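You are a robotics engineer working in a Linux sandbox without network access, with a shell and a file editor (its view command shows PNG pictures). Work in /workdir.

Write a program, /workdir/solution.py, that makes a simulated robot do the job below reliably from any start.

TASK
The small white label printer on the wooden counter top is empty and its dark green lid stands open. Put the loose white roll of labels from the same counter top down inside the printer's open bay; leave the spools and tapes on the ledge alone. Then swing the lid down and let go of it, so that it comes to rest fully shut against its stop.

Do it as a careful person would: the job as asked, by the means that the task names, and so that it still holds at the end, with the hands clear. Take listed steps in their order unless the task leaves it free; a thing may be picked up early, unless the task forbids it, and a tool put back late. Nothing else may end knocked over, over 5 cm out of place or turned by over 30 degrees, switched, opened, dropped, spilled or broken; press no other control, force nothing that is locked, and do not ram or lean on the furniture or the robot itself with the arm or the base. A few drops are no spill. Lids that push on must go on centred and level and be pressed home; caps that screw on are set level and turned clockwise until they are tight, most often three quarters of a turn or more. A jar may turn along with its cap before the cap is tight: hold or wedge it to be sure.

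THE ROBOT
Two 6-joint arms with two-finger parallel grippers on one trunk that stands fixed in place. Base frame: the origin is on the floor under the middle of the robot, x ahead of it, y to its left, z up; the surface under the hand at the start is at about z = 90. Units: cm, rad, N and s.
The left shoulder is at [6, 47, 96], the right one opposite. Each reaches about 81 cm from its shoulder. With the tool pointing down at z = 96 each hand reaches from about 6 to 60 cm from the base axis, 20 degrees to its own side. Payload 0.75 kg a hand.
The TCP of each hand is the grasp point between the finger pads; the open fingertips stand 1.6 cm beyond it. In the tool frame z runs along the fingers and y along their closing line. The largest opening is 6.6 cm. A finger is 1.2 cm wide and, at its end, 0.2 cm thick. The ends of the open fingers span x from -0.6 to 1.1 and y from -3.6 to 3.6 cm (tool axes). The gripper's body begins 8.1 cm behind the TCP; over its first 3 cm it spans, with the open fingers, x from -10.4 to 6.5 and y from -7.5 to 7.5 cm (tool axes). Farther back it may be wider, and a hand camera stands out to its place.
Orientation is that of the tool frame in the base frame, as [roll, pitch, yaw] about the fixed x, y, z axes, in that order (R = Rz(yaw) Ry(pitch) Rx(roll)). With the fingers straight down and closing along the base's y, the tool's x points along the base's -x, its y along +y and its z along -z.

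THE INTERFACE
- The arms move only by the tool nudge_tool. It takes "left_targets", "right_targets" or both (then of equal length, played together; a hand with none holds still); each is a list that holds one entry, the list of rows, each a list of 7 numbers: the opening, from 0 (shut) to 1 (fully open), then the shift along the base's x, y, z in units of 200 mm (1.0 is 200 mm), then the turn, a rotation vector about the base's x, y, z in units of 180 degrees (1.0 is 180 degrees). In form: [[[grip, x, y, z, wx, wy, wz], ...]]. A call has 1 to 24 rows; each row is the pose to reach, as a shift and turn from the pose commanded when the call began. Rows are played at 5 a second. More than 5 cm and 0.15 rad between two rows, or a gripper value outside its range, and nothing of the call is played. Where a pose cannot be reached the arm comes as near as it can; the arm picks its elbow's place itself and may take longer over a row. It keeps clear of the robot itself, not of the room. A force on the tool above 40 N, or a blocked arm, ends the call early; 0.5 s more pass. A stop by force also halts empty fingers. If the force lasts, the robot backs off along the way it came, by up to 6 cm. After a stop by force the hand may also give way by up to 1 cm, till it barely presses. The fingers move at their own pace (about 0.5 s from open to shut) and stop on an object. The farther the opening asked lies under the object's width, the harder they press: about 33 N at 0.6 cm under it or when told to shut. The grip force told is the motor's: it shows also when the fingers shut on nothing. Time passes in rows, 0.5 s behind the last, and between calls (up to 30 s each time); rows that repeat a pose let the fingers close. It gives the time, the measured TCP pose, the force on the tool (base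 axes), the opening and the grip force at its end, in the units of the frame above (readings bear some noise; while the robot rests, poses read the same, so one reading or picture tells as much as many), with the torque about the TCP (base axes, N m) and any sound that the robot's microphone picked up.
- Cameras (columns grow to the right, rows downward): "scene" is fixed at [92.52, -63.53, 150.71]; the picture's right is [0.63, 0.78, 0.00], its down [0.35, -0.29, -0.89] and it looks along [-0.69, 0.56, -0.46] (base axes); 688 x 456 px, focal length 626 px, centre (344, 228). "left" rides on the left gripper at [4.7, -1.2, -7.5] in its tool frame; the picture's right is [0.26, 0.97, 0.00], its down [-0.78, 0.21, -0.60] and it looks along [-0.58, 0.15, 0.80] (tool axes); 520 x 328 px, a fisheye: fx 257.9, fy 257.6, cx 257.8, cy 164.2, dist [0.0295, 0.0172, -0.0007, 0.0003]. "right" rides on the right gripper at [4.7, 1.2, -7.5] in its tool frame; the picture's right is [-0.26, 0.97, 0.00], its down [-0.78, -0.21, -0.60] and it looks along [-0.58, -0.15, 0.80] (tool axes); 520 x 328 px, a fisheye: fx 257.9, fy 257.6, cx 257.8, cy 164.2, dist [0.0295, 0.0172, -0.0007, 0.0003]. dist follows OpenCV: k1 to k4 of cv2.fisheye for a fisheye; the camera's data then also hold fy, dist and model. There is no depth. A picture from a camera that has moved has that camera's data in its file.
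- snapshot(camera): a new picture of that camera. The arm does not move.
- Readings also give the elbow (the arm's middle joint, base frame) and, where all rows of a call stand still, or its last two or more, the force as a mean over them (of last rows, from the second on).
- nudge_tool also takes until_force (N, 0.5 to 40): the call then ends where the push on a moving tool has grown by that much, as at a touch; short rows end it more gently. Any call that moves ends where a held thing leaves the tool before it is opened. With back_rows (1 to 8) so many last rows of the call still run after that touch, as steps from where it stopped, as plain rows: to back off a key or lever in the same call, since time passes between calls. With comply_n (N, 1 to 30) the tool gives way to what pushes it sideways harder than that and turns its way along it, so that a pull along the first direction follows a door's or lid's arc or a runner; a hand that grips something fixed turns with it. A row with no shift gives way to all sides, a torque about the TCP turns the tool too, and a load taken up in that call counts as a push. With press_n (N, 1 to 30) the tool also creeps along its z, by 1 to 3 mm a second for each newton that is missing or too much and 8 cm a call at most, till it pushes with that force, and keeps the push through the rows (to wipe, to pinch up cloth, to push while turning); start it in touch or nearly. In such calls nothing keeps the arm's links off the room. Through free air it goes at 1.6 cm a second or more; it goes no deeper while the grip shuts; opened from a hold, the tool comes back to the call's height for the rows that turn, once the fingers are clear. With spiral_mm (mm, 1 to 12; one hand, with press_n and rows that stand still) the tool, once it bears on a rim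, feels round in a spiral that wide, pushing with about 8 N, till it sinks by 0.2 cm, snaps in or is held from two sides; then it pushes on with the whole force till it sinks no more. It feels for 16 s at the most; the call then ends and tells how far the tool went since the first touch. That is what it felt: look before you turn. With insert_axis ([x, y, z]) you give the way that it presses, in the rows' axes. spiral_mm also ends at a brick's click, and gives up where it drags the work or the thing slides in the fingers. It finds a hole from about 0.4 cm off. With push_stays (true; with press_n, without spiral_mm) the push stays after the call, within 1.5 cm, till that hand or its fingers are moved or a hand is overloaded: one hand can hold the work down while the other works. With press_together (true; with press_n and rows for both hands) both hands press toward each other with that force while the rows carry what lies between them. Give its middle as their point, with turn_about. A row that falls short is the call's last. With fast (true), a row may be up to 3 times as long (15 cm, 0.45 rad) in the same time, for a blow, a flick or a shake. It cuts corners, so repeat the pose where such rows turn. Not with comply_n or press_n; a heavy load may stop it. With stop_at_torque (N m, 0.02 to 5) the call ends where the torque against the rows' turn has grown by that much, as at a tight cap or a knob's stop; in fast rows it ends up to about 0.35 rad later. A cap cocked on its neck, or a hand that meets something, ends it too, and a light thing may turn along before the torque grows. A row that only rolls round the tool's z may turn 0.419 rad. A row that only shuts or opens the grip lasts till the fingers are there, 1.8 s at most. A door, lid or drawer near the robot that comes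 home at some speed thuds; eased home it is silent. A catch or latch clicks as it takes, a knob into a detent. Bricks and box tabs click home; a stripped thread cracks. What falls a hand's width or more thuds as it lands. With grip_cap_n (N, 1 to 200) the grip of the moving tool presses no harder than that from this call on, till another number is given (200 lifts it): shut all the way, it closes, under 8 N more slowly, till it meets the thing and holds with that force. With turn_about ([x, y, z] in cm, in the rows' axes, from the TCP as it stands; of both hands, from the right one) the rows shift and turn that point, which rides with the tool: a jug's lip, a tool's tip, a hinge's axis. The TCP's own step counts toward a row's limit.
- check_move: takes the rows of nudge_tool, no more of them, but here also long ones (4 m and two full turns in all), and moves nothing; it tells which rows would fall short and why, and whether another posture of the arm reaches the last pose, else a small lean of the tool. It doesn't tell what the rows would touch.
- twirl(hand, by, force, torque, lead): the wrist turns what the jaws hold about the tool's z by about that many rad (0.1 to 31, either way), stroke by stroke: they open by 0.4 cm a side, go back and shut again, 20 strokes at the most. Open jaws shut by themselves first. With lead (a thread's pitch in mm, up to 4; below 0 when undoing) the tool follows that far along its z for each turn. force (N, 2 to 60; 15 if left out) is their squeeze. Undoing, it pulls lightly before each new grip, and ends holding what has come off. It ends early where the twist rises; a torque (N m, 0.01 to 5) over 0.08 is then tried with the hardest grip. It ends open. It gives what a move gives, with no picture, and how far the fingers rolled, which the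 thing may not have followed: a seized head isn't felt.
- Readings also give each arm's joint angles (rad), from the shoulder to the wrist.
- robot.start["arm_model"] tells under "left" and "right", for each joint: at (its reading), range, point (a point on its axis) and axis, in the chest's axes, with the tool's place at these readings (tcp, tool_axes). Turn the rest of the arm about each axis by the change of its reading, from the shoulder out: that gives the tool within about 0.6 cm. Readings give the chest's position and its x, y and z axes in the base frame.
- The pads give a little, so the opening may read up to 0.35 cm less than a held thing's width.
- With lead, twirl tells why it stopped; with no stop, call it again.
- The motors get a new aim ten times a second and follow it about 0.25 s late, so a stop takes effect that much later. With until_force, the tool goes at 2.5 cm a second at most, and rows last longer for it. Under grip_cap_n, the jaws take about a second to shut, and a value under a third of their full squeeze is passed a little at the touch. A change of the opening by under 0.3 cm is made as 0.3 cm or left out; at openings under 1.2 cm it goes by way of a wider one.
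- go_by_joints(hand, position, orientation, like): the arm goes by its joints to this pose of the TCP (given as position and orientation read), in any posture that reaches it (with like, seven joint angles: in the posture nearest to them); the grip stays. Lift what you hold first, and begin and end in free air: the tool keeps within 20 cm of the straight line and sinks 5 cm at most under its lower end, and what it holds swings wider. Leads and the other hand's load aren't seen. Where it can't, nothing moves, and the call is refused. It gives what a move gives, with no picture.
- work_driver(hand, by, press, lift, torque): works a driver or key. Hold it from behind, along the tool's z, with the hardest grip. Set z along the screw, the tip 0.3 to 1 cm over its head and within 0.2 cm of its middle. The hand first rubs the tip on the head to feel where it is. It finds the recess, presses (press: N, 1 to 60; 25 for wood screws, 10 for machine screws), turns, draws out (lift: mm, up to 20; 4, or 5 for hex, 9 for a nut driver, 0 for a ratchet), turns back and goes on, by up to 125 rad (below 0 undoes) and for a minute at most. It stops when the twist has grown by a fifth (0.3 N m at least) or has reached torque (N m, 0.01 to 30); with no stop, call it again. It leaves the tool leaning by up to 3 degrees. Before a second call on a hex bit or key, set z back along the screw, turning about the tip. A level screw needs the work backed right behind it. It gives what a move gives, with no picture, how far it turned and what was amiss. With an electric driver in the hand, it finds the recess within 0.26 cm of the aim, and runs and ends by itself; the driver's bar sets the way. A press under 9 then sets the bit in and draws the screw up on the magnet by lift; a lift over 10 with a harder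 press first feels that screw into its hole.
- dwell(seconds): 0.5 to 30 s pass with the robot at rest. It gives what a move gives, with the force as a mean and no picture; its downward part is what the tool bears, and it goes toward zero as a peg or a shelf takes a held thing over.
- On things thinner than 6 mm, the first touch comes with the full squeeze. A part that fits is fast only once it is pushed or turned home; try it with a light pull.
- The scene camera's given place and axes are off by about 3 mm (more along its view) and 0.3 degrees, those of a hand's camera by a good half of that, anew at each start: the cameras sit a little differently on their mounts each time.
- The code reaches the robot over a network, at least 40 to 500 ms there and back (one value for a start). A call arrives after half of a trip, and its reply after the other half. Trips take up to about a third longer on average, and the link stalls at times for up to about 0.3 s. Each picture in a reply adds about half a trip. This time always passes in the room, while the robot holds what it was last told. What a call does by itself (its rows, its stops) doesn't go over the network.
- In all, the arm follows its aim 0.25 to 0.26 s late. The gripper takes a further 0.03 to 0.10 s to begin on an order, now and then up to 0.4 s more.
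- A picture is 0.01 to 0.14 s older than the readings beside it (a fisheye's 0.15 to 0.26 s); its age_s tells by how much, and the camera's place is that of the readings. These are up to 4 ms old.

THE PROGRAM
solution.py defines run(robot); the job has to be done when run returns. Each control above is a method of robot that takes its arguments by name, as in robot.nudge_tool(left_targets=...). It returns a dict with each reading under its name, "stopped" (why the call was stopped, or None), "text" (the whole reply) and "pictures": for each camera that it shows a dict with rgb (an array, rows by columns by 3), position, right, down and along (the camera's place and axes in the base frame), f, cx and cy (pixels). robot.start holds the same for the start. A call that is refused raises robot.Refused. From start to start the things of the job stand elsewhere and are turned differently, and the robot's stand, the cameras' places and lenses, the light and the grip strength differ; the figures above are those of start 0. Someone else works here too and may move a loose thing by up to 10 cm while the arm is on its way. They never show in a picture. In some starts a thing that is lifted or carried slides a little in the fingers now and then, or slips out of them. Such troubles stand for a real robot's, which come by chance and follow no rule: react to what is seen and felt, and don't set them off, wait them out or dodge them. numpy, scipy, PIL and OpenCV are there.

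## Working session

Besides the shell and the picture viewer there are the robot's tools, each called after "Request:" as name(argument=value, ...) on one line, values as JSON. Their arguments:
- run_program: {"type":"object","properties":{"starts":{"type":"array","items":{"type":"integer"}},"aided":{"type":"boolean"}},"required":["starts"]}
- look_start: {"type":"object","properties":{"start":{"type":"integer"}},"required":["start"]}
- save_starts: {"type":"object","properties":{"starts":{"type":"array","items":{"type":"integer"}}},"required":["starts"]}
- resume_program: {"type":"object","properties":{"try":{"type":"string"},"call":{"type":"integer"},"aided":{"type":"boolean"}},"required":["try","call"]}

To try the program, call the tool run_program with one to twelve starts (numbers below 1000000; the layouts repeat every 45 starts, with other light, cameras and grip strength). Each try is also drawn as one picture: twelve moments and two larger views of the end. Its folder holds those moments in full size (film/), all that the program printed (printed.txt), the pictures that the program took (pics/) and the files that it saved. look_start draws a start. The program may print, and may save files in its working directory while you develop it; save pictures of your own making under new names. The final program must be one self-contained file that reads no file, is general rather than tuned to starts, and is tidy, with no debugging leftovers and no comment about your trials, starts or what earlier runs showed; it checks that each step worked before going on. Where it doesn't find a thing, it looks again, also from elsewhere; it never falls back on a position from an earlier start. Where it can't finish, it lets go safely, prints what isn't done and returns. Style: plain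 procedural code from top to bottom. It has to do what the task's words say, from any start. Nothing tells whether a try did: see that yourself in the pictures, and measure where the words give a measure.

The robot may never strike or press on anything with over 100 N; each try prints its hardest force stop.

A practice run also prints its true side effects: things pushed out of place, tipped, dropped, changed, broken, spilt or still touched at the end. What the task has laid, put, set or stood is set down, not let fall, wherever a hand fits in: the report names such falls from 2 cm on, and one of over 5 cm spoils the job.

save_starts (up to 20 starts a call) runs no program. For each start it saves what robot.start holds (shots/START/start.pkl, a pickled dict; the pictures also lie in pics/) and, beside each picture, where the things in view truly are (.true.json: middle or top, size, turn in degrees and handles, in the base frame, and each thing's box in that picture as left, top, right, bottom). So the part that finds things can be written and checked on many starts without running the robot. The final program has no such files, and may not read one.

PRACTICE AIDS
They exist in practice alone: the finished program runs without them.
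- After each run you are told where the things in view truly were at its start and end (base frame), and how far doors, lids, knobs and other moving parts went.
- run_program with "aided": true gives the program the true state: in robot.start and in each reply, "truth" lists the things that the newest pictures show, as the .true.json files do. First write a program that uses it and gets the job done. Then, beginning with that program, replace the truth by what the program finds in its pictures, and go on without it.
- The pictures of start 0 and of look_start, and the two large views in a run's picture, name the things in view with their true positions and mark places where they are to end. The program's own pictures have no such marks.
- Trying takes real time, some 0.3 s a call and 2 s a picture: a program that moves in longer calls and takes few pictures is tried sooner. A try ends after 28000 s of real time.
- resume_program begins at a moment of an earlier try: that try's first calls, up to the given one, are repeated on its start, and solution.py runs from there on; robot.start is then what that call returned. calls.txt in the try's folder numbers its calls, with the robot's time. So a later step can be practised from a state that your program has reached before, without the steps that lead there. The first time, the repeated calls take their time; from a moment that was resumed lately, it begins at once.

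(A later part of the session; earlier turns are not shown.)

```bash
cd /workdir && cat p3_see.py
```

```text
# ---------------------------------------------------------------- pictures

def project(view, points):
    """The pixels of points in the camera's frame."""
    x, y, z = np.moveaxis(points, -1, 0)
    if view.get("model") == "fisheye":
        radius = np.hypot(x, y) + 1e-9
        angle = np.arctan2(radius, z)
        scale = angle * np.polyval([*view["dist"][::-1], 1], angle ** 2) / radius
    else:
        scale = 1 / np.maximum(z, 1e-3)
    return np.stack([view["cx"] + view["f"] * scale * x, view["cy"] + view.get("fy", view["f"]) * scale * y], -1)


def sight_lines(view, pixels):
    """The unit directions of pixels in the camera's frame."""
    plane = (pixels - [view["cx"], view["cy"]]) / [view["f"], view.get("fy", view["f"])]
    if view.get("model") != "fisheye":
        return unit(np.c_[plane, np.ones(len(plane))])
    bent = np.linalg.norm(plane, axis=1) + 1e-9
    angle = bent
    for _ in range(10):
        angle = bent / np.polyval([*view["dist"][::-1], 1], angle ** 2)
    return np.c_[plane * (np.sin(angle) / bent)[:, None], np.cos(angle)]


def camera_pose(view, error):
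    """The camera's place and its axes (as columns), for an error of the pose that was read."""
    rotation = turn(error[:3])
    return view["pivot"] + error[3:6] + rotation @ (view["position"] - view["pivot"]), rotation @ view["axes"]


def pixels_of(view, points):
    place, axes = camera_pose(view, view["error"])
    return project(view, (points - place) @ axes)


def sample(image, pixels, outside=None):
    """The image's values at the pixels; beyond its border the nearest ones, or the given value."""
    return map_coordinates(image, [pixels[..., 1], pixels[..., 0]], order=1,
                           mode="nearest" if outside is None else "constant", cval=outside or 0)


def hide(view, points):
    """Mark the outline of a convex thing as hiding what lies behind it."""
    hull = cv2.convexHull(np.round(np.clip(pixels_of(view, points), -2000, 2000)).astype(np.int32))
    cv2.fillConvexPoly(view["hidden"], hull, 1.0)
    cv2.polylines(view["hidden"], [hull], True, 1.0, 9)


def make_view(job, camera, picture):
    """A picture with its camera's pose, the maps in which each look stands out and what the fingers hide."""
    view = dict(picture, camera=camera, error=job["error"][camera], pivot=np.array(picture["position"]))
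    view["axes"] = Rotation.from_matrix(np.array([picture[k] for k in ("right", "down", "along")]).T).as_matrix()
    view["colours"] = red, green, blue = cv2.split(cv2.GaussianBlur(picture["rgb"].astype(np.float32), (0, 0), 0.7))
    view["looks"] = {"white": 1.5 * (blue - red) / (blue + red + 60) + blue / 1000,
                     "dark": (0.3 * blue - red) / 365,
                     "green": (green - red) / (green + red + 40) - red / 1000,
                     "shade": -blue / 320}
    view["hidden"] = np.zeros_like(red)
    if camera in SIDE:
        view["pivot"] = read_pose(job, camera)[0]
        position, axes = tool_pose(job, camera)
        for side in (1, -1):
            finger = finger_points(side, opening(job, camera))
            if side == SIDE[camera] and pinching(job, camera):
                finger = finger[finger[:, 2] < 0.1]
            for piece in (finger[:, 2] > -3.3, finger[:, 2] < -2.7):
                hide(view, position + finger[piece] @ axes.T)
    return view


def look(job, camera):
    if camera in SIDE:
        note(job, job["robot"].dwell(seconds=0.5))
    return make_view(job, camera, job["robot"].snapshot(camera=camera)["pictures"][camera])


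def edge_contrast(view, kind, pixels, normals, away):
    """How much more a part's look stands out inside its edge than outside, summed for each set of pixels."""
    inner, outer = (sample(view["looks"][kind], pixels + side * away * normals) for side in (-1, 1))
    return (np.clip(inner - outer, -0.1, 0.2) * (1 - sample(view["hidden"], pixels, 1))).sum(axis=-1)


def find_edges(view, kind, pixels, normals, width):
    """Seek along the normals, within about width pixels, where a look ends (with no look, where the colour changes).

    Gives the pixels found and their weights; a weight is 0 where there is no edge.
    """
    steps = np.arange(-width - 1, width + 1.01, 0.5)
    lines = pixels[:, None] + steps[:, None] * normals[:, None]
    drops = [-2 * gaussian_filter1d(sample(image, lines), 1.6, axis=1, order=1, mode="nearest")
             for image in ([view["looks"][kind]] if kind else view["colours"])]
    drop = (drops[0] if kind else np.linalg.norm(drops, axis=0) / 200) * (sample(view["hidden"], lines) < 0.5)
    best = (drop * np.exp(-0.5 * (steps / width) ** 2))[:, 1:-1].argmax(axis=1) + 1
    before, peak, after = (drop[np.arange(len(best)), best + k] for k in (-1, 0, 1))
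    away = steps[best] + np.clip(0.25 * (before - after) / np.minimum(before - 2 * peak + after, -1e-9), -1, 1)
    found = (peak > 0.012) & (peak >= before) & (peak >= after)
    return pixels + away[:, None] * normals, found * np.minimum(peak / 0.04, 1)


def tempered(errors, softness):
    """Errors for a least-squares fit, with those far beyond softness counting little."""
    return softness * np.sign(errors) * np.sqrt(np.log1p((errors / softness) ** 2))


# ---------------------------------------------------------------- seeing the printer
# A guess holds ten numbers: the camera's error (turn, shift), the printer's x, y and yaw, and the lid's angle.

def printer_in_camera(view, guess):
    """The rotation and shift that take the printer frame into the camera's."""
    place, axes = camera_pose(view, guess)
    return axes.T @ turn(guess[8] * UP), axes.T @ (np.array([guess[6], guess[7], COUNTER_Z]) - place)


def part_outline(view, corners, rotation, offset, spacing):
    """Points along a convex part's outline, their pixels, their outward normals and the outline's polygon."""
    seen = corners @ rotation.T + offset
    middle = unit(seen.mean(axis=0))
    across = unit(np.cross(middle, [0, 1, 0]))
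    flat = np.c_[seen @ across, seen @ np.cross(middle, across)] / np.maximum(seen @ middle, 0.1)[:, None]
    ring = corners[ConvexHull(flat, qhull_options="QJ").vertices]
    points, ahead, polygon = [], [], []
    for start, end in zip(ring, np.roll(ring, -1, axis=0)):
        count = max(1, round(np.linalg.norm(end - start) / spacing))
        along = start + np.outer((np.arange(count) + 0.5) / count, end - start)
        points += [along]
        ahead += [along + 0.01 * (end - start)]
        polygon += [[start], along]
    pixels, ahead, polygon = (project(view, np.vstack(p) @ rotation.T + offset) for p in (points, ahead, polygon))
    return np.vstack(points), pixels, unit((ahead - pixels)[:, ::-1] * [1, -1] + 1e-12), polygon


def printer_edges(view, guess, spacing):
    """The printer's edges that the guess shows, part by part: name, look, points, pixels, outward normals."""
    rotation, offset = printer_in_camera(view, guess)
    eye = -rotation.T @ offset
    parts = printer_parts(guess[9])
    groups = [["tray"], ["front", "button"], ["body", "mouth"]]
    order = sum([groups[i] for i in ((2, 1, 0) if eye[0] < -10.4 else (2, 0, 1) if eye[0] < -6.1 else (0, 1, 2))], [])
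    code = {"white": 1, "shade": 2, "dark": 3, "green": 4}
    labels = np.zeros(view["hidden"].shape, np.uint8)
    outlines = []
    for name in order + ["lid", "tab"]:
        kind, corners = parts[name]
        points, pixels, normals, polygon = part_outline(view, corners, rotation, offset, spacing)
        cv2.fillPoly(labels, [np.round(8 * np.clip(polygon, -2000, 2000)).astype(np.int32)], code[kind], shift=3)
        outlines.append((name, kind, points, pixels, normals))
    edges = []
    for name, kind, points, pixels, normals in outlines:
        inner, outer = (sample(labels, np.round(pixels + away * normals), 99) for away in (-2, 2))
        if kind == "white":
            shown = np.isin(inner, (code["white"], code["shade"])) & (outer == 0)
        else:
            shown = (inner == code[kind]) & ~np.isin(outer, (code[kind], code["green"], 99))
        shown &= (points[:, 2] > 0.6) & (sample(view["hidden"], pixels) < 0.5)
        edges.append((name, kind, points[shown], pixels[shown], normals[shown]))
    return edges


def refine_printer(view, guess, spread):
    """Fit the printer's edges; spread is the trust in each number. Gives the share of edges that agree, too."""
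    fit, share = guess.copy(), 0.0
    for width in (12, 8, 5, 3, 2.5) if view["camera"] in SIDE else (5, 4, 3, 2.5):
        edges = printer_edges(view, fit, 0.5)
        matches = []
        for name, kind, points, pixels, normals in edges:
            pixels, weights = find_edges(view, kind, pixels, normals, width)
            matches.append(np.c_[points, pixels, normals, weights, np.full(len(points), name in ("lid", "tab"))][weights > 0])
        points, pixels, normals, weights, on_lid = np.split(np.vstack(matches), [3, 5, 7, 8], axis=1)
        if len(points) < 40:
            return guess, 0.0
        lid_angle = fit[9]

        def distances(trial):
            rotation, offset = printer_in_camera(view, trial)
            moved = np.where(on_lid > 0, swing(points, trial[9] - lid_angle), points)
            return ((project(view, moved @ rotation.T + offset) - pixels) * normals).sum(axis=1)

        def misfit(change):
            return np.r_[tempered(weights[:, 0] * distances(guess + change * spread), max(0.7, width / 4)), change]

        fit = guess + spread * least_squares(misfit, (fit - guess) / spread, method="lm", max_nfev=300).x
        share = (np.abs(distances(fit)) < 1).sum() / max(sum(len(edge[2]) for edge in edges), 120)
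    return fit, share


def search_printer(view, lid_angle):
    """Look for the printer all over the counter. Gives the best fit and the share of edges that agree."""
    nearby = np.array([[x, y, 0] for x in np.arange(-6, 6.0) for y in np.arange(-6, 6.0)]) + [0.5, 0.5, 0]
    ranked = []
    for x in (44, 56, 68):
        for y in (-24, -12, 0, 12, 24):
            for yaw in np.radians([-30, -15, 0, 15, 30]):
                guess = np.r_[view["error"], x, y, yaw, lid_angle]
                rotation, offset = printer_in_camera(view, guess)
                shifts = (nearby @ turn(yaw * UP))[:, None]
                scores = sum(edge_contrast(view, kind, project(view, (points + shifts) @ rotation.T + offset), normals, 4)
                             for _, kind, points, _, normals in printer_edges(view, guess, 1.5) if kind != "shade")
                guess[6:8] += nearby[scores.argmax(), :2]
                ranked.append((scores.max(), guess))
    ranked.sort(key=lambda entry: -entry[0])
    camera = [0.06] * 3 + [0.5] * 3 if view["camera"] in SIDE else [0.002] * 3 + [0.1] * 3
    spread = np.array(camera + [5, 5, 0.3, 0.03])
    return max((refine_printer(view, guess, spread) for _, guess in ranked[:4]), key=lambda fit: fit[1])


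def register(job, view):
    """Fit the printer where it is known to be, with the lid at any angle: the view's error, and that angle."""
    span = np.arange(-36, 37, 3) if view["camera"] in SIDE else np.arange(-6, 7, 2)
    slides = np.array([[column, row] for column in span for row in span])
    ranked = []
    for lid_angle in {job["lid"], *np.radians([0, 6, 14, 24, 36, 50, 66, 82, 98])}:
        guess = np.r_[view["error"], job["printer"], lid_angle]
        edges = [edge for edge in printer_edges(view, guess, 1.0) if edge[1] != "shade"]
        pixels = np.vstack([edge[3] for edge in edges])
        if len(pixels) < 20:
            continue
        scores = sum(edge_contrast(view, kind, pixels + slides[:, None], normals, 3)
                     for _, kind, _, pixels, normals in edges)
        place, axes = camera_pose(view, guess)
        seen, expected = sight_lines(view, pixels.mean(axis=0) + [slides[scores.argmax()], [0, 0]]) @ axes.T
        guess[:3] += np.cross(seen, expected)
        guess[3:6] += place - camera_pose(view, guess)[0]
        ranked.append((scores.max(), guess))
    ranked.sort(key=lambda entry: -entry[0])
    camera = [0.1] * 3 + [1.5] * 3 if view["camera"] in SIDE else [0.005] * 3 + [0.3] * 3
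    spread = np.array(camera + [1e-3, 1e-3, 1e-4, 0.2])
    fits = [refine_printer(view, guess, spread) for _, guess in ranked[:3]]
    return max(fits, key=lambda fit: fit[1], default=(None, 0.0))


# ---------------------------------------------------------------- seeing the roll

def roll_edges(view, middle, axis, count):
    """The roll's edges that the view shows, as (look, points, pixels, outward normals) for each look."""
    eye = camera_pose(view, view["error"])[0] - middle
    axis = axis if eye @ axis > 0 else -axis
    spokes = circle(np.zeros(3), axis, 1, count)[0]
    near = ROLL_RADIUS * spokes[spokes @ eye > ROLL_RADIUS + 0.1 * np.linalg.norm(eye)]
    far = ROLL_RADIUS * spokes[spokes @ eye < ROLL_RADIUS]
    white = [(near + end * LABEL_HALF * axis, np.cross(axis, near), end * axis) for end in (1, -1)]
    level = eye - (eye @ axis) * axis
    if len(near):
        for side in (1, -1):
            flank = turn(side * np.arccos(ROLL_RADIUS / np.linalg.norm(level)) * axis) @ unit(level)
            white.append((ROLL_RADIUS * flank + np.outer(np.linspace(-0.85, 0.85, count // 12), LABEL_HALF * axis), axis, flank))
    lines = {"white": white}
    face = ROLL_HALF * axis
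    if unit(eye - face) @ axis > 0.15:
        lines["shade"] = [(face + CORE_RADIUS * spokes, np.cross(axis, spokes), spokes)]
        lines[None] = [(face + far, np.cross(axis, far), far)]
    edges = []
    for kind, pieces in lines.items():
        points, along, outward = (np.vstack([np.broadcast_to(piece[k], piece[0].shape) for piece in pieces]) for k in range(3))
        pixels, ahead, outside = (pixels_of(view, middle + points + 0.01 * step) for step in (0, along, outward))
        normals = unit((ahead - pixels)[:, ::-1] * [1, -1] + 1e-12)
        normals *= np.sign(((outside - pixels) * normals).sum(axis=1, keepdims=True))
        shown = sample(view["hidden"], pixels, 1) < 0.5
        edges.append((kind, middle + points[shown], pixels[shown], normals[shown]))
    return edges


def fit_roll(view, middle, axis, widths=(0.9, 0.6, 0.35, 0.2, 0.15)):
    """Fit the roll's edges, sought within these widths of the last fit.

    Gives the share of the edges that agree, the roll's middle and its axis.
    """
    start, start_axis = middle, axis
    sight = middle - camera_pose(view, view["error"])[0]
    scale = view["f"] / (np.linalg.norm(sight) - 2)
    trust = 0.3 if view["camera"] in SIDE else 5
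    for width in widths:
        edges = roll_edges(view, middle, axis, 84)
        matches = [np.c_[(points, normals, *find_edges(view, kind, pixels, normals, max(2.5, width * scale)))]
                   for kind, points, pixels, normals in edges]
        points, normals, pixels, weights = np.split(np.vstack(matches), [3, 5, 7], axis=1)
        if np.count_nonzero(weights) < 25:
            return 0, start, start_axis
        tilts = circle(np.zeros(3), axis, 1, 4)[0, :2]

        def distances(change):
            moved = middle + change[:3] + (points - middle) @ turn(change[3:] @ tilts).T
            return ((pixels_of(view, moved) - pixels) * normals).sum(axis=1)

        def misfit(change):
            return np.r_[tempered(weights[:, 0] * distances(change), max(0.6, width * scale / 5)),
                         trust * (middle + change[:3] - start) @ unit(sight),
                         3 * (turn(change[3:] @ tilts) @ axis - start_axis)]

        change = least_squares(misfit, np.zeros(5), method="lm", max_nfev=200).x
        share = ((np.abs(distances(change)) < 0.6 + 0.04 * scale) * weights[:, 0]).sum() / max(len(points), 70)
        middle, axis = middle + change[:3], turn(change[3:] @ tilts) @ axis
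    return share, middle, axis


def standing_candidates(view, place, half):
    """Poses of a roll that stands within half (x, y) of the place, told by a dark core in a pale face."""
    pitch = 0.2
    x, y = (np.arange(m - h - 3, m + h + 3, pitch) for m, h in zip(place, half))
    level = np.stack([*np.meshgrid(x, y), np.full((len(y), len(x)), place[2] + 2 * ROLL_HALF)], -1)
    pixels = pixels_of(view, level)
    red, green = (sample(colour, pixels) for colour in view["colours"][:2])
    shown = 1 - sample(view["hidden"], pixels, 1)
    across, along = np.meshgrid(*[np.arange(-15, 16) * pitch] * 2)
    radius, sector = np.hypot(across, along), np.floor(np.arctan2(along, across) * 4 / np.pi) % 8

    def mean(image, region):
        kernel = (region / region.sum()).astype(np.float32)
        seen = cv2.filter2D(shown, -1, kernel)
        return np.where(seen > 0.3, cv2.filter2D(image * shown, -1, kernel) / np.maximum(seen, 0.3), np.nan)

    face = np.array([mean(green, (radius > 1.8) & (radius < 2.9) & (sector == k)) for k in range(8)])
    core = mean(green, radius < 0.9)
    score = np.nan_to_num(np.where(np.isnan(face), 255, face).min(axis=0) - core)
    score *= (np.isfinite(face).sum(axis=0) >= 5) & (mean(red, radius < 0.9) > core - 3)
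    score[:15] = score[-15:] = score[:, :15] = score[:, -15:] = 0
    peaks = np.argwhere((score > 30) & (score == cv2.dilate(score, np.ones((15, 15)))))
    peaks = sorted(map(tuple, peaks), key=lambda peak: -score[peak])
    return [(level[peak] - ROLL_HALF * UP, UP) for peak in peaks[:4]]


def lying_candidates(view, place, half):
    """Poses of a roll that lies within half (x, y) of the place, told by the outline of its white side."""
    nearby = np.array([[x, y, 0] for x in np.arange(-2.5, 3) for y in np.arange(-2.5, 3)])
    cells = [np.arange(-count, count + 1, 2) * 3 for count in (np.ceil(np.divide(half, 3)) - 1)]
    ranked = []
    for middle in [place + [x, y, ROLL_RADIUS] for x in cells[0] for y in cells[1]]:
        away = 0.6 * view["f"] / np.linalg.norm(middle - view["position"])
        for axis in map(heading, np.radians(np.arange(0, 180, 15))):
            edges = [edge for edge in roll_edges(view, middle, axis, 36) if edge[0]]
            scores = sum(edge_contrast(view, kind, pixels_of(view, points + nearby[:, None]), normals, away)
                         * (0.3 if kind == "shade" else 1) for kind, points, _, normals in edges)
            ranked.append((scores.max(), middle + nearby[scores.argmax()], axis))
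    ranked.sort(key=lambda entry: -entry[0])
    chosen = []
    for _, middle, axis in ranked[:60]:
        if sum(np.linalg.norm(middle - taken) < 4 for taken, _ in chosen) < 3:
            chosen.append((middle, axis))
    return chosen[:12]


def seek_roll(view, place, half):
    """The middle and axis of a roll that stands or lies within half (x, y) of a place on a level top, or None."""
    for candidates in (standing_candidates, lying_candidates):
        fits = [(fit_roll(view, *guess), guess) for guess in candidates(view, place, half)]
        for (share, middle, axis), guess in sorted(fits, key=lambda entry: -entry[0][0]):
            if share > 0.5 and axis @ guess[1] > 0.9 and np.linalg.norm(middle - guess[0]) < 4:
                return middle, axis
    return None
```

```bash
cd /workdir && cat p4_task.py
```

```text
# ---------------------------------------------------------------- finding things

def other(hand):
    return "right" if hand == "left" else "left"


def nearer_hand(job, point):
    return min(SIDE, key=lambda hand: bearing(job, hand, point)[1])


def rise(job, hand):
    """Straight up, till the fingers and what they hold are higher than the printer's body."""
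    lacking = COUNTER_Z + 18 - tool_pose(job, hand)[0][2]
    if lacking > 1.5:
        shift(job, hand, lacking * UP, 1.5, 1.5)


def go_home(job, hand):
    if miss(job, hand, job["home"][hand][0]) > 4:
        rise(job, hand)
        go(job, hand, [job["home"][hand]], within=2)


def survey(job):
    """Pictures of the counter: from the scene camera, then from each hand in several places."""
    yield look(job, "scene")
    for hand in SIDE:
        go_home(job, other(hand))
        rise(job, hand)
        for reach, azimuth in ((32, -35), (34, -60), (32, -10), (24, -35), (42, -20), (42, -45)):
            azimuth = np.radians(azimuth) * SIDE[hand]
            position = job["shoulder"][hand] + reach * heading(azimuth) + 20 * UP
            go(job, hand, [lean_to_reach(job, hand, position, tool_axes(azimuth, 0))], within=2)
            set_grip(job, hand, FULL_OPENING)
            yield look(job, hand)


def find_printer(job):
    for view in survey(job):
        fit, share = search_printer(view, job["lid"])
        if share > 0.38:
            job["printer"], job["error"][view["camera"]] = fit[6:9], fit[:6]
            return
    raise GiveUp("the printer was not found")


def bay_azimuth(job, hand):
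    """The tool's azimuth at the bay, which leaves the outer finger the bay's longer side."""
    return job["printer"][2] - SIDE[hand] * np.radians(22)


def inspect_printer(job, hand):
    """Look at the printer from close by, which tells the hand's error and the lid's angle. Gives the view."""
    go_home(job, other(hand))
    rise(job, hand)
    azimuth = bay_azimuth(job, hand)
    for back, aside, height, lean in ((8.5, 2, 19, 20), (11, 4, 20, 12), (9, 5, 17, 24), (14, 0, 21, 10)):
        position = from_printer(job, [0, SIDE[hand] * aside, height]) - back * heading(azimuth)
        radial, distance = bearing(job, hand, position)
        position -= max(0, distance - 59) * heading(radial)
        go(job, hand, [lean_to_reach(job, hand, position, tool_axes(azimuth, np.radians(lean)))], within=1)
        set_grip(job, hand, FULL_OPENING)
        view = look(job, hand)
        fit, share = register(job, view)
        if share > 0.42:
            view["error"] = job["error"][hand] = fit[:6]
            job["lid"] = fit[9]
            return view
    job["printer"] = None
    raise Setback("the printer is not where it was")


def roll_in_bay(job, view):
    """The roll's middle and axis if the view shows it in the bay, else None."""
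    roll = seek_roll(view, from_printer(job, [0, 0, BAY_FLOOR]), (3, 3))
    return roll if roll and np.all(np.abs(to_printer(job, roll[0])[:2]) < 3.5) else None


def find_roll(job):
    for view in survey(job):
        roll = seek_roll(view, from_printer(job, [-4, 8, 0]), (17, 31))
        if roll:
            return roll
    raise GiveUp("the roll was not found")


# ---------------------------------------------------------------- handling the roll
# job["held"] holds the middle and the axis of the roll that is in the fingers, in the tool frame.

def clasp_pose(job, hand, middle, azimuth, anchor):
    """The pose for a lying roll: the tool leans round the roll's axis as far as the arm needs."""
    return lean_to_reach(job, hand, middle, [tool_axes(azimuth, lean) for lean in np.radians(np.arange(10, 56))], anchor)


def grasp_pose(job, hand, roll, azimuth, gap):
    """The pose with the fingers this far short of their place: on a standing roll's wall, on a lying one's faces."""
    if not stands(roll):
        return clasp_pose(job, hand, roll[0], azimuth, np.array([0.4, 0, 1.2 + gap]))
    face = roll[0] + ROLL_HALF * roll[1]
    mouth, axes = np.array([0.32, 2.4 * SIDE[hand], 0.2]), tool_axes(azimuth, PINCH_LEAN)
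    lean = np.arccos(-lean_to_reach(job, hand, face, axes, mouth)[1][2, 2])
    return lean_to_reach(job, hand, face, axes, mouth + (gap + 2.5 * max(0, lean - 0.5)) * FINGER_LINE)


def best_grasp(job, hand, roll):
    """The merit and the azimuth of the grasp that is nearest to the arm's own way and keeps clear of the printer."""
    radial = bearing(job, hand, roll[0])[0]
    across = (np.arctan2(roll[1][1], roll[1][0]) - radial) % np.pi - np.pi / 2
    offsets = np.radians(np.arange(-90, 91, 10)) if stands(roll) else across + np.pi * np.arange(-1, 2)
    grasps = []
    for offset in offsets[np.abs(offsets) < 1.8]:
        position, axes = grasp_pose(job, hand, roll, radial + offset, 0)
        points = position + gripper_points(4.2 if stands(roll) else FULL_OPENING) @ axes.T
        clearance = min(printer_clearance(job, points), 1.8)
        grasps.append((clearance - 0.3 * abs(offset) - (2 if stands(roll) else 8) * abs(axes[2, 1]), radial + offset))
    return max(grasps)


def check_hold(job, hand):
    """Make sure that the roll is still in the fingers, and see how it sits there now."""
    view = look(job, hand)
    if not holding(job, hand):
        raise Setback("the roll is not in the fingers")
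    position, axes = tool_pose(job, hand)
    middle, axis = job["held"]
    fits = [fit_roll(view, position + axes @ middle - slid * UP, axes @ axis) for slid in (0, 0.8)]
    share, middle, axis = max(fits, key=lambda fit: fit[0])
    if share > 0.55:
        job["held"] = (middle - position) @ axes, axis @ axes


def see_again(job, hand, roll, within):
    """The roll as the hand's camera sees it now."""
    found = seek_roll(look(job, hand), np.r_[roll[0][:2], roll_points(*roll)[:, 2].min()], (within, within))
    if not found or stands(found) != stands(roll) or np.abs(found[0] - roll[0]).max() > within:
        raise Setback("the roll is not where it was")
    return found


def pick(job, hand, roll):
    """Take the roll, steering by the hand's camera, and lift it a little."""
    width, lead = (4.2, 0) if stands(roll) else (FULL_OPENING, 2.6)
    azimuth = best_grasp(job, hand, roll)[1]
    position, axes = grasp_pose(job, hand, roll, azimuth, lead + 11)
    go(job, hand, [lean_to_reach(job, hand, position - 3 * heading(azimuth), axes)], within=1)
    roll = see_again(job, hand, roll, 12)
    if bearing(job, hand, roll[0])[1] > PINCH_REACH + 5:
        raise Setback("the roll is too far for this hand")
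    job["grip"][hand] = width / FULL_OPENING
    for gaps in ((8, 5), (2.6,), (2.6,), (2.6,)):
        if len(gaps) > 1 or not stands(roll):
            azimuth = best_grasp(job, hand, roll)[1]
        go(job, hand, [grasp_pose(job, hand, roll, azimuth, lead + gap) for gap in gaps], 0.3 * gaps[-1], 0.08 * gaps[-1])
        expected, roll = roll, see_again(job, hand, roll, 2.5)
        if len(gaps) == 1 and np.linalg.norm(roll[0] - expected[0]) < 0.25:
            break
    go(job, hand, [grasp_pose(job, hand, roll, azimuth, 0.6)], 0.4, 0.25)
    go(job, hand, [grasp_pose(job, hand, roll, azimuth, 0)], 0.3, 0.18)
    set_grip(job, hand, 0)
    position, axes = tool_pose(job, hand)
    job["held"] = (roll[0] - position) @ axes, roll[1] @ axes
    check_hold(job, hand)
    foot = foot_of(job, hand)
    shift(job, hand, 2 * UP, 0.6)
    check_hold(job, hand)
    if pinching(job, hand) and (job["held"][0] + ROLL_HALF * job["held"][1])[2] > 0.85:
        set_down(job, hand, azimuth, foot)
        raise Setback("the roll hung by the fingertips")


def carry_pose(job, hand, azimuth, foot):
    """The tool's pose with the roll as level as the reach allows and its lowest point as high as the foot."""
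    middle, axis = job["held"]
    if abs(axis[1]) > 0.7:
        return clasp_pose(job, hand, foot + ROLL_RADIUS * UP, azimuth, middle)
    axes = tool_axes(azimuth, PINCH_LEAN)
    upright = turn(np.cross(axes @ axis, UP)) @ axes
    half_height = ROLL_HALF
    for _ in range(3):
        position, axes = lean_to_reach(job, hand, foot + half_height * UP, upright, middle)
        half_height = np.ptp(roll_points(middle, axis) @ axes[2]) / 2
    return position, axes


def load_clearance(job, hand, position, axes):
    """How far the held roll and the gripper, opened to let go, would be from the printer."""
    points = np.vstack([roll_points(*job["held"]), gripper_points(opening(job, hand) + 0.8)])
    return printer_clearance(job, position + points @ axes.T)


def foot_of(job, hand):
    """The place under the held roll's middle, at the height of its lowest point."""
    position, axes = tool_pose(job, hand)
    points = position + roll_points(*job["held"]) @ axes.T
    return np.r_[points.mean(axis=0)[:2], points[:, 2].min()]


def let_go(job, hand):
    """Open a little and draw the fingers away along their length."""
    deep = 3 if opening(job, hand) < 4 else 5
    set_grip(job, hand, min(opening(job, hand) + 0.9, FULL_OPENING))
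    out = -tool_pose(job, hand)[1] @ FINGER_LINE
    shift(job, hand, deep * out, 0.6, 0.8)
    shift(job, hand, 6 * out, 2, 2)


def set_down(job, hand, azimuth, foot):
    go(job, hand, [carry_pose(job, hand, azimuth, foot + UP)], 0.5, 0.3)
    for _ in range(3):
        glide(job, hand, [carry_pose(job, hand, azimuth, foot - 0.2 * UP)], 0.4)
        if foot_of(job, hand)[2] < foot[2] + 0.3:
            break
    let_go(job, hand)


def relay_spot(job, hand):
    """The place beside the printer's tray where this hand leaves the roll for the other."""
    return from_printer(job, [-14.3, SIDE[hand] * 10.5, 0])


def pass_on(job, hand):
    """Set the roll down where both hands reach it. Gives its middle and axis there."""
    spot = relay_spot(job, hand)
    if pinching(job, hand):
        roll = spot + ROLL_HALF * UP, UP
        azimuth = best_grasp(job, hand, roll)[1]
    else:
        azimuth = job["printer"][2] + SIDE[hand] * np.radians(10)
        roll = spot + ROLL_RADIUS * UP, heading(azimuth + np.pi / 2)
    height = max(2.2, foot_of(job, hand)[2] - COUNTER_Z)
    aside = from_printer(job, [-12, SIDE[hand] * 13, 0])
    go(job, hand, [carry_pose(job, hand, azimuth, place + height * UP) for place in (aside, spot)], 1.5)
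    check_hold(job, hand)
    set_down(job, hand, azimuth, spot)
    return roll


def roomiest_foot(job, hand, azimuth, height):
    """The place in the bay, at this height, that leaves the roll and the fingers the most room."""
    middle = from_printer(job, [0, 0, height])
    position, axes = carry_pose(job, hand, azimuth, middle)
    offsets = [np.array([x, y, 0]) for x in np.arange(-1, 1.1, 0.2) for y in np.arange(-1.4, 1.5, 0.2)]
    return middle + max(offsets, key=lambda o: load_clearance(job, hand, position + o, axes) - 0.1 * np.linalg.norm(o))


def put_in_bay(job, hand):
    """Carry the roll low to the printer, lift it over the rim and set it on the bay's floor."""
    closing_line, start = tool_pose(job, hand)[1][:, 1], foot_of(job, hand)
    azimuth, start_azimuth = bay_azimuth(job, hand), np.arctan2(-closing_line[0], closing_line[1])
    toward = (from_printer(job, [-4, 0, 0]) - start) * [1, 1, 0]
    beside = start
    for share in np.linspace(0, 1, 30):
        if load_clearance(job, hand, *carry_pose(job, hand, start_azimuth, start + share * toward)) < 2.8:
            break
        beside = start + share * toward
    level = COUNTER_Z + BAY_RIM + 3
    go(job, hand, [carry_pose(job, hand, start_azimuth, np.r_[beside[:2], height])
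                   for height in np.linspace(start[2], level, 4)], 1.5, 0.8)
    entry = roomiest_foot(job, hand, azimuth, BAY_RIM - 2)
    go(job, hand, [carry_pose(job, hand, start_azimuth + share * (azimuth - start_azimuth),
                              np.r_[(beside + share * (entry - beside))[:2], level]) for share in (0.33, 0.67, 1)], 1.5)
    check_hold(job, hand)
    entry = roomiest_foot(job, hand, azimuth, BAY_RIM - 2)
    go(job, hand, [carry_pose(job, hand, azimuth, entry + 2.9 * UP)], 0.8, 0.3)
    go(job, hand, [carry_pose(job, hand, azimuth, entry)], 0.6)
    go(job, hand, [carry_pose(job, hand, azimuth, roomiest_foot(job, hand, azimuth, 4))], 0.6, 0.4)
    check_hold(job, hand)
    set_down(job, hand, azimuth, roomiest_foot(job, hand, azimuth, BAY_FLOOR))


def reaches_bay(job, hand):
    bay = from_printer(job, [0, 0, 0])
    return bearing(job, hand, bay)[1] < max(BAY_REACH, bearing(job, other(hand), bay)[1])


def picking_hand(job, roll):
    """The hand that has the easier grasp, unless only the other can load the roll and is able to take it."""
    if stands(roll):
        hand = nearer_hand(job, roll[0])
        other_able = bearing(job, other(hand), roll[0])[1] < PINCH_REACH
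    else:
        hand = max(SIDE, key=lambda hand: best_grasp(job, hand, roll))
        other_able = best_grasp(job, other(hand), roll)[0] > 0.6
    left_for_other = np.linalg.norm((roll[0] - relay_spot(job, hand))[:2]) < 2.5
    return other(hand) if not reaches_bay(job, hand) and (other_able or left_for_other) else hand


def load_roll(job):
    hand, roll, carried = "left", None, False
    for _ in range(14):
        try:
            if not holding(job, hand):
                if job["printer"] is None:
                    find_printer(job)
                if carried and roll_in_bay(job, inspect_printer(job, hand)):
                    return
                roll, carried = roll or find_roll(job), False
                hand = picking_hand(job, roll)
                inspect_printer(job, hand)
                pick(job, hand, roll)
            if reaches_bay(job, hand):
                roll, carried = None, True
                put_in_bay(job, hand)
            else:
                roll = pass_on(job, hand)
        except Setback as setback:
            print("Trying again:", setback)
            roll = None
            if job["grip"][hand] == 0 and opening(job, hand) > 0.5 and not holding(job, hand):
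                let_go(job, hand)
            rise(job, hand)
    raise GiveUp("every try at moving the roll failed")


# ---------------------------------------------------------------- shutting the lid

def astride_pose(job, hand, angle, gap):
    """The open fingers astride the lid's side edge, the far one this far off the lid's outer face."""
    point = from_printer(job, swing(np.array([-2.8, SIDE[hand] * 6.4, LID_TOP + gap]), angle))
    contact = np.array([1.6, SIDE[hand] * FULL_OPENING / 2, -1.2])
    azimuths = job["printer"][2] - SIDE[hand] * np.radians(np.arange(72, 40, -2))
    return lean_to_reach(job, hand, point, [tool_axes(azimuth, np.radians(78)) for azimuth in azimuths], contact)


def draw_lid_down(job, hand):
    """Reach behind the standing lid from the side and lead it along its arc till it is nearly down."""
    position, axes = astride_pose(job, hand, job["lid"], 2.4)
    go(job, hand, [(position - 8 * axes[:, 2], axes)], within=0.8)
    go(job, hand, [(position, axes)], 1.2)
    go(job, hand, [astride_pose(job, hand, angle, 0) for angle in np.linspace(job["lid"], np.radians(26), 9)], 0.8, 1.5)


def pressing_pose(job, hand, angle, gap):
    """The shut fingers' tip this far off the lid's outer face, near its tab."""
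    tip = from_printer(job, swing(np.array([-4.3, 0, LID_TOP + gap]), angle))
    return lean_to_reach(job, hand, tip, tool_axes(bearing(job, hand, tip)[0], np.radians(28)), FINGERTIP)


def press_lid(job, hand):
    """Push the lid down from above with the shut fingers, at last little by little, till its catch clicks."""
    shift(job, hand, 4 * UP, within=2)
    set_grip(job, hand, 0)
    go(job, hand, [pressing_pose(job, hand, job["lid"], 6)], 2, 1)
    job["clicked"] = False
    angles = np.linspace(max(job["lid"], np.radians(10)), np.radians(10), 4)
    go(job, hand, [pressing_pose(job, hand, angle, 0.5) for angle in angles], 0.8)
    go(job, hand, [pressing_pose(job, hand, np.radians(4), 0.3)], 0.3, 0.8)
    position, axes = pressing_pose(job, hand, 0, 0)
    for _ in range(14):
        height = tool_pose(job, hand)[0][2]
        if job["clicked"] or height < position[2] - 0.8:
            break
        if not glide(job, hand, [(np.r_[position[:2], height - 0.5], axes)], 0.2):
            break


def shut_lid(job):
    hand = nearer_hand(job, from_printer(job, [8, 0, 0]))
    job["clicked"], presses = False, 0
    for _ in range(9):
        try:
            if job["printer"] is None:
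                find_printer(job)
            inspect_printer(job, hand)
            if job["clicked"] and job["lid"] < np.radians(1.8) or presses > 1 and job["lid"] < np.radians(1):
                return
            if job["lid"] > np.radians(40):
                draw_lid_down(job, hand)
            else:
                press_lid(job, hand)
                presses += 1
        except Setback as setback:
            print("Trying again:", setback)
        shift(job, hand, 6 * UP - 2 * tool_pose(job, hand)[1][:, 2], 1.5, 1.5)
    raise GiveUp("the lid did not come home")


# ---------------------------------------------------------------- the job

def withdraw(job, hand):
    """Set down what the hand still holds and take it back to where it began."""
    for _ in range(3):
        try:
            if holding(job, hand) and job["printer"] is not None:
                pass_on(job, hand)
            return go_home(job, hand)
        except Setback as setback:
            print("Trying again:", setback)
    print(f"Not done: the {hand} hand is not back in its place.")


def run(robot):
    start = robot.start
    job = {"robot": robot, "now": start, "printer": None, "lid": LID_OPEN, "clicked": False,
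           "grip": {hand: 1.0 for hand in SIDE}, "error": {camera: np.zeros(6) for camera in (*SIDE, "scene")}}
    job["home"] = {hand: read_pose(job, hand) for hand in SIDE}
    job["shoulder"] = {hand: start["chest position"] + np.array(start["arm_model"][hand]["point"][1]) @ start["chest axes"]
                       for hand in SIDE}
    undone = "the roll is not in the bay and the lid is not shut"
    try:
        load_roll(job)
        undone = "the lid is not shut"
        shut_lid(job)
        print("Done: the roll is in the bay and the lid is shut.")
    except GiveUp as reason:
        print(f"Not done: {undone}, because {reason}.")
    for hand in SIDE:
        withdraw(job, hand)
```

```bash
cd /workdir && cat dev/wrap.py vw.py t1.py; ls runs shots
```

```text
# ======== development logging ========
import pickle as _pk
np.set_printoptions(precision=2, suppress=True, linewidth=200)
_D={'f':None,'views':[],'truth':{},'depth':0,'job':None,'calls':[]}
def _log(*a):
    if _D['f'] is None: _D['f']=open('dbg.txt','w')
    j=_D['job']; print(f"{j['now']['time']:6.1f}" if j else '', ' '*_D['depth'],*a,file=_D['f'],flush=True)
def _fmt(x):
    if isinstance(x,dict): return '{}'
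    if isinstance(x,tuple): return '('+', '.join(_fmt(y) for y in x)+')'
    if isinstance(x,float): return f'{x:.2f}'
    return str(x)
def _wrap(name):
    f=globals()[name]
    def g(*a,**k):
        if a and isinstance(a[0],dict) and 'robot' in a[0]: _D['job']=a[0]
        _log('>',name,*[_fmt(x) for x in a[1:]]);_D['depth']+=1
        try: r=f(*a,**k)
        except Setback as e:
            if not hasattr(e,'seen'): e.seen=1;_log('SETBACK',e)
            raise
        finally: _D['depth']-=1
        if r is not None and not isinstance(r,dict): _log('<',name,_fmt(r))
        return r
    globals()[name]=g
for _n in 'find_printer find_roll inspect_printer roll_in_bay pick pass_on put_in_bay set_down let_go shut_lid draw_lid_down press_lid pick_lying stand_up regrasp put_back lay_in_bay'.split():
    if _n in globals(): _wrap(_n)
def look(job,camera):
    _D['job']=job;rb=job['robot']
    if camera in SIDE: note(job,rb.dwell(seconds=0.5))
    r=rb.snapshot(camera=camera);pic=r['pictures'][camera]
    T={t['name']:t for t in (r.get('truth') or [])};_D['truth']=T
    _D['views'].append(dict(camera=camera,pic=pic,truth=T,job={k:(dict(v) if isinstance(v,dict) else v) for k,v in job.items() if k not in('robot','now')},now={k:v for k,v in job['now'].items() if k not in('pictures','arm_model')}))
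    t=T.get('label roll');l=T.get('label printer lid')
    if l: _D['org']=np.array(l['pivot'])-[6.0,0,9.3]
    _log('look',len(_D['views'])-1,camera,*(['T roll',t['centre'],t['tilt'],t.get('yaw',t.get('turn'))] if t else []),*(['lid',l['now'],l['pivot']] if l else []))
    return make_view(job,camera,pic)
def _state(job,hand):
    p,R=tool_pose(job,hand);q,Q=read_pose(job,hand)
    return (to_printer(job,p) if job['printer'] is not None else p),round(np.degrees(np.arccos(-R[2,2]))),np.linalg.norm(q-20*Q[:,2]-job['shoulder'][hand])
_gl=glide
def glide(job,hand,poses,step=3.0):
    p0=tool_pose(job,hand)[0];r=_gl(job,hand,poses,step);p,lean,d=_state(job,hand);m=tool_pose(job,hand)[0]-poses[-1][0]
    if np.linalg.norm(poses[-1][0]-p0)>1.2 or not r or job.get('lid',1)<1.8 and job['grip'][hand]==0 and opening(job,hand)<.5 and p[2]<13:
        _log('gl',hand[0],p,'miss',m,'lean',lean,'d %.1f'%d,'F %.0f'%np.linalg.norm(job['now'][hand+'_wrist_force']),'w',opening(job,hand),'' if r else 'STOPPED')
    return r
_play=play
def play(job,hand,rows):
    b=job['now'];r=_play(job,hand,rows);n=job['now']
    _D['calls'].append(dict(hand=hand,rows=np.array(rows),now={k:v for k,v in n.items() if k not in('pictures','arm_model','truth')},d=_state(job,hand)[2]))
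    std=('time','left_','right_','chest','left joints','right joints','stops so far','stopped in')
    extra=[l for l in n['text'].split('\n') if not l.startswith(std) and l.strip()]
    if n['stopped'] or extra: _log('!!',(n['stopped'] or '')[:110],extra,n[hand+'_wrist_force'])
    return r
_reg=register
def register(job,view):
    f,s=_reg(job,view)
    if f is not None: _log('register',np.degrees(f[:3]),f[3:6],'lid',round(np.degrees(f[9]),1),'share',round(s,2))
    return f,s
_sp=search_printer
def search_printer(view,a):
    f,s=_sp(view,a);_log('search',f[6:8],np.degrees(f[8:]),round(s,2));return f,s
_sr=seek_roll
def seek_roll(view,m,h):
    f=_sr(view,m,h);_log('seek_roll',_fmt(f));return f
_hr=check_hold
def check_hold(job,hand):
    old=job['held'];x=_hr(job,hand);r=job['held']
    p,R=tool_pose(job,hand);c=to_printer(job,p+R@r[0]);T=_D['truth'];e=''
    if 'label roll' in T and 'org' in _D: e=np.array(T['label roll']['centre'])-_D['org']-c
    _log('held',r[0]+2.75*r[1],r[1],'SAME' if r is old else '','centre',c,'tilt',round(np.degrees(np.arccos((R@r[1])[2]))),'true-est',e,'w',opening(job,hand))
    return x
_run=run
def run(robot):
    try:
        _run(robot)
        if _D['job'] and _D['job']['printer'] is not None: register(_D['job'],look(_D['job'],'scene'))
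    finally:
        _pk.dump(_D['views'],open('views.pkl','wb'));_pk.dump(_D['calls'],open('calls.pkl','wb'))
import pickle,sys,numpy as np,cv2
exec(open('solution.py').read().split("# ======== dev")[0]);np.set_printoptions(precision=2,suppress=True,linewidth=170)
_C={}
def views(run):
    if run not in _C: _C[run]=pickle.load(open(f'runs/{run}/views.pkl','rb'))
    return _C[run]
def load(run,i):
    v=views(run)[i];job=dict(v['job'],now=v['now']);return job,make_view(job,v['camera'],v['pic']),v['truth']
def canvas(view,k=1.5): return cv2.resize(view['rgb'][:,:,::-1],None,fx=k,fy=k,interpolation=cv2.INTER_CUBIC)
def dots(im,view,P,col=(255,0,255)):
    k=im.shape[1]/view['rgb'].shape[1]
    for u in pixels_of(view,np.reshape(P,(-1,3))): cv2.circle(im,tuple(np.round((u+.5)*k-.5).astype(int)),1,col,-1)
def sheet(ims,cols=2,out='z.png'):
    H=max(i.shape[0] for i in ims);W=max(i.shape[1] for i in ims)
    ims=[cv2.copyMakeBorder(i,0,H-i.shape[0],0,W-i.shape[1],0) for i in ims]
    while len(ims)%cols: ims.append(ims[0]*0)
    cv2.imwrite(out,np.vstack([np.hstack(ims[i:i+cols]) for i in range(0,len(ims),cols)]))
def show_fit(v,m,ax,k=1.6,width=3):
    im=canvas(v,k)
    for kind,P,px,nr in roll_edges(v,m,ax,48):
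        q,w=find_edges(v,kind,px,nr,width)
        for u,u2,ww in zip(px,q,w):
            cv2.circle(im,tuple(np.round((u+.5)*k-.5).astype(int)),1,(255,0,255),-1)
            if ww>0: cv2.circle(im,tuple(np.round((u2+.5)*k-.5).astype(int)),2,(0,int(255*ww),255-int(255*ww)),1)
    return im
import pickle,json,time,sys
exec(open('p1_head.py').read()+open('p2_move.py').read()+open('p3_see.py').read())
np.set_printoptions(precision=2, suppress=True, linewidth=160)
def truth(s):
    T={}
    for c in ['scene','left','right']:
        for t in json.load(open(f'shots/{s%45}/pics/000_{c}.true.json'))['things']: T.setdefault(t['name'],t)
    return np.array(T['label printer lid']['pivot'][:2])-[6.2,0],np.array(T['label roll']['centre'])
def mkjob(r): return dict(now=r,error={c:np.zeros(6) for c in('left','right','scene')},lid=LID_OPEN)
if __name__=='__main__':
  for s in range(35):
    d=pickle.load(open(f'shots/{s}/start.pkl','rb'));job=mkjob(d);b,c=truth(s);t=time.time()
    v=make_view(job,'scene',d['pictures']['scene']);g,q=search_printer(v,LID_OPEN);v['error']=g[:6]
    f=standing_roll(v,np.array([45,15,95.5]),(22,30))
    print(s,g[6:8]-b,np.degrees(g[8:]),round(q,2),'roll',None if f is None else f-c-[0,0,2.8],len(core_candidates(v,np.array([45,15,95.5]),(22,30))),round(time.time()-t,1))
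runs:
002_start1
004_start0
005_start0
006_start1
006_start5
007_start1
008_start0
008_start2
008_start3
008_start4
008_start5
008_start8
009_start2
009_start3
009_start6
009_start7
009_start8
009_start9
010_start10
010_start11
010_start13
010_start15
010_start27

shots:
0
1
10
11
12
13
14
15
16
17
18
19
2
20
21
22
23
24
25
26
27
28
29
3
30
31
32
33
34
4
5
6
7
8
9
```

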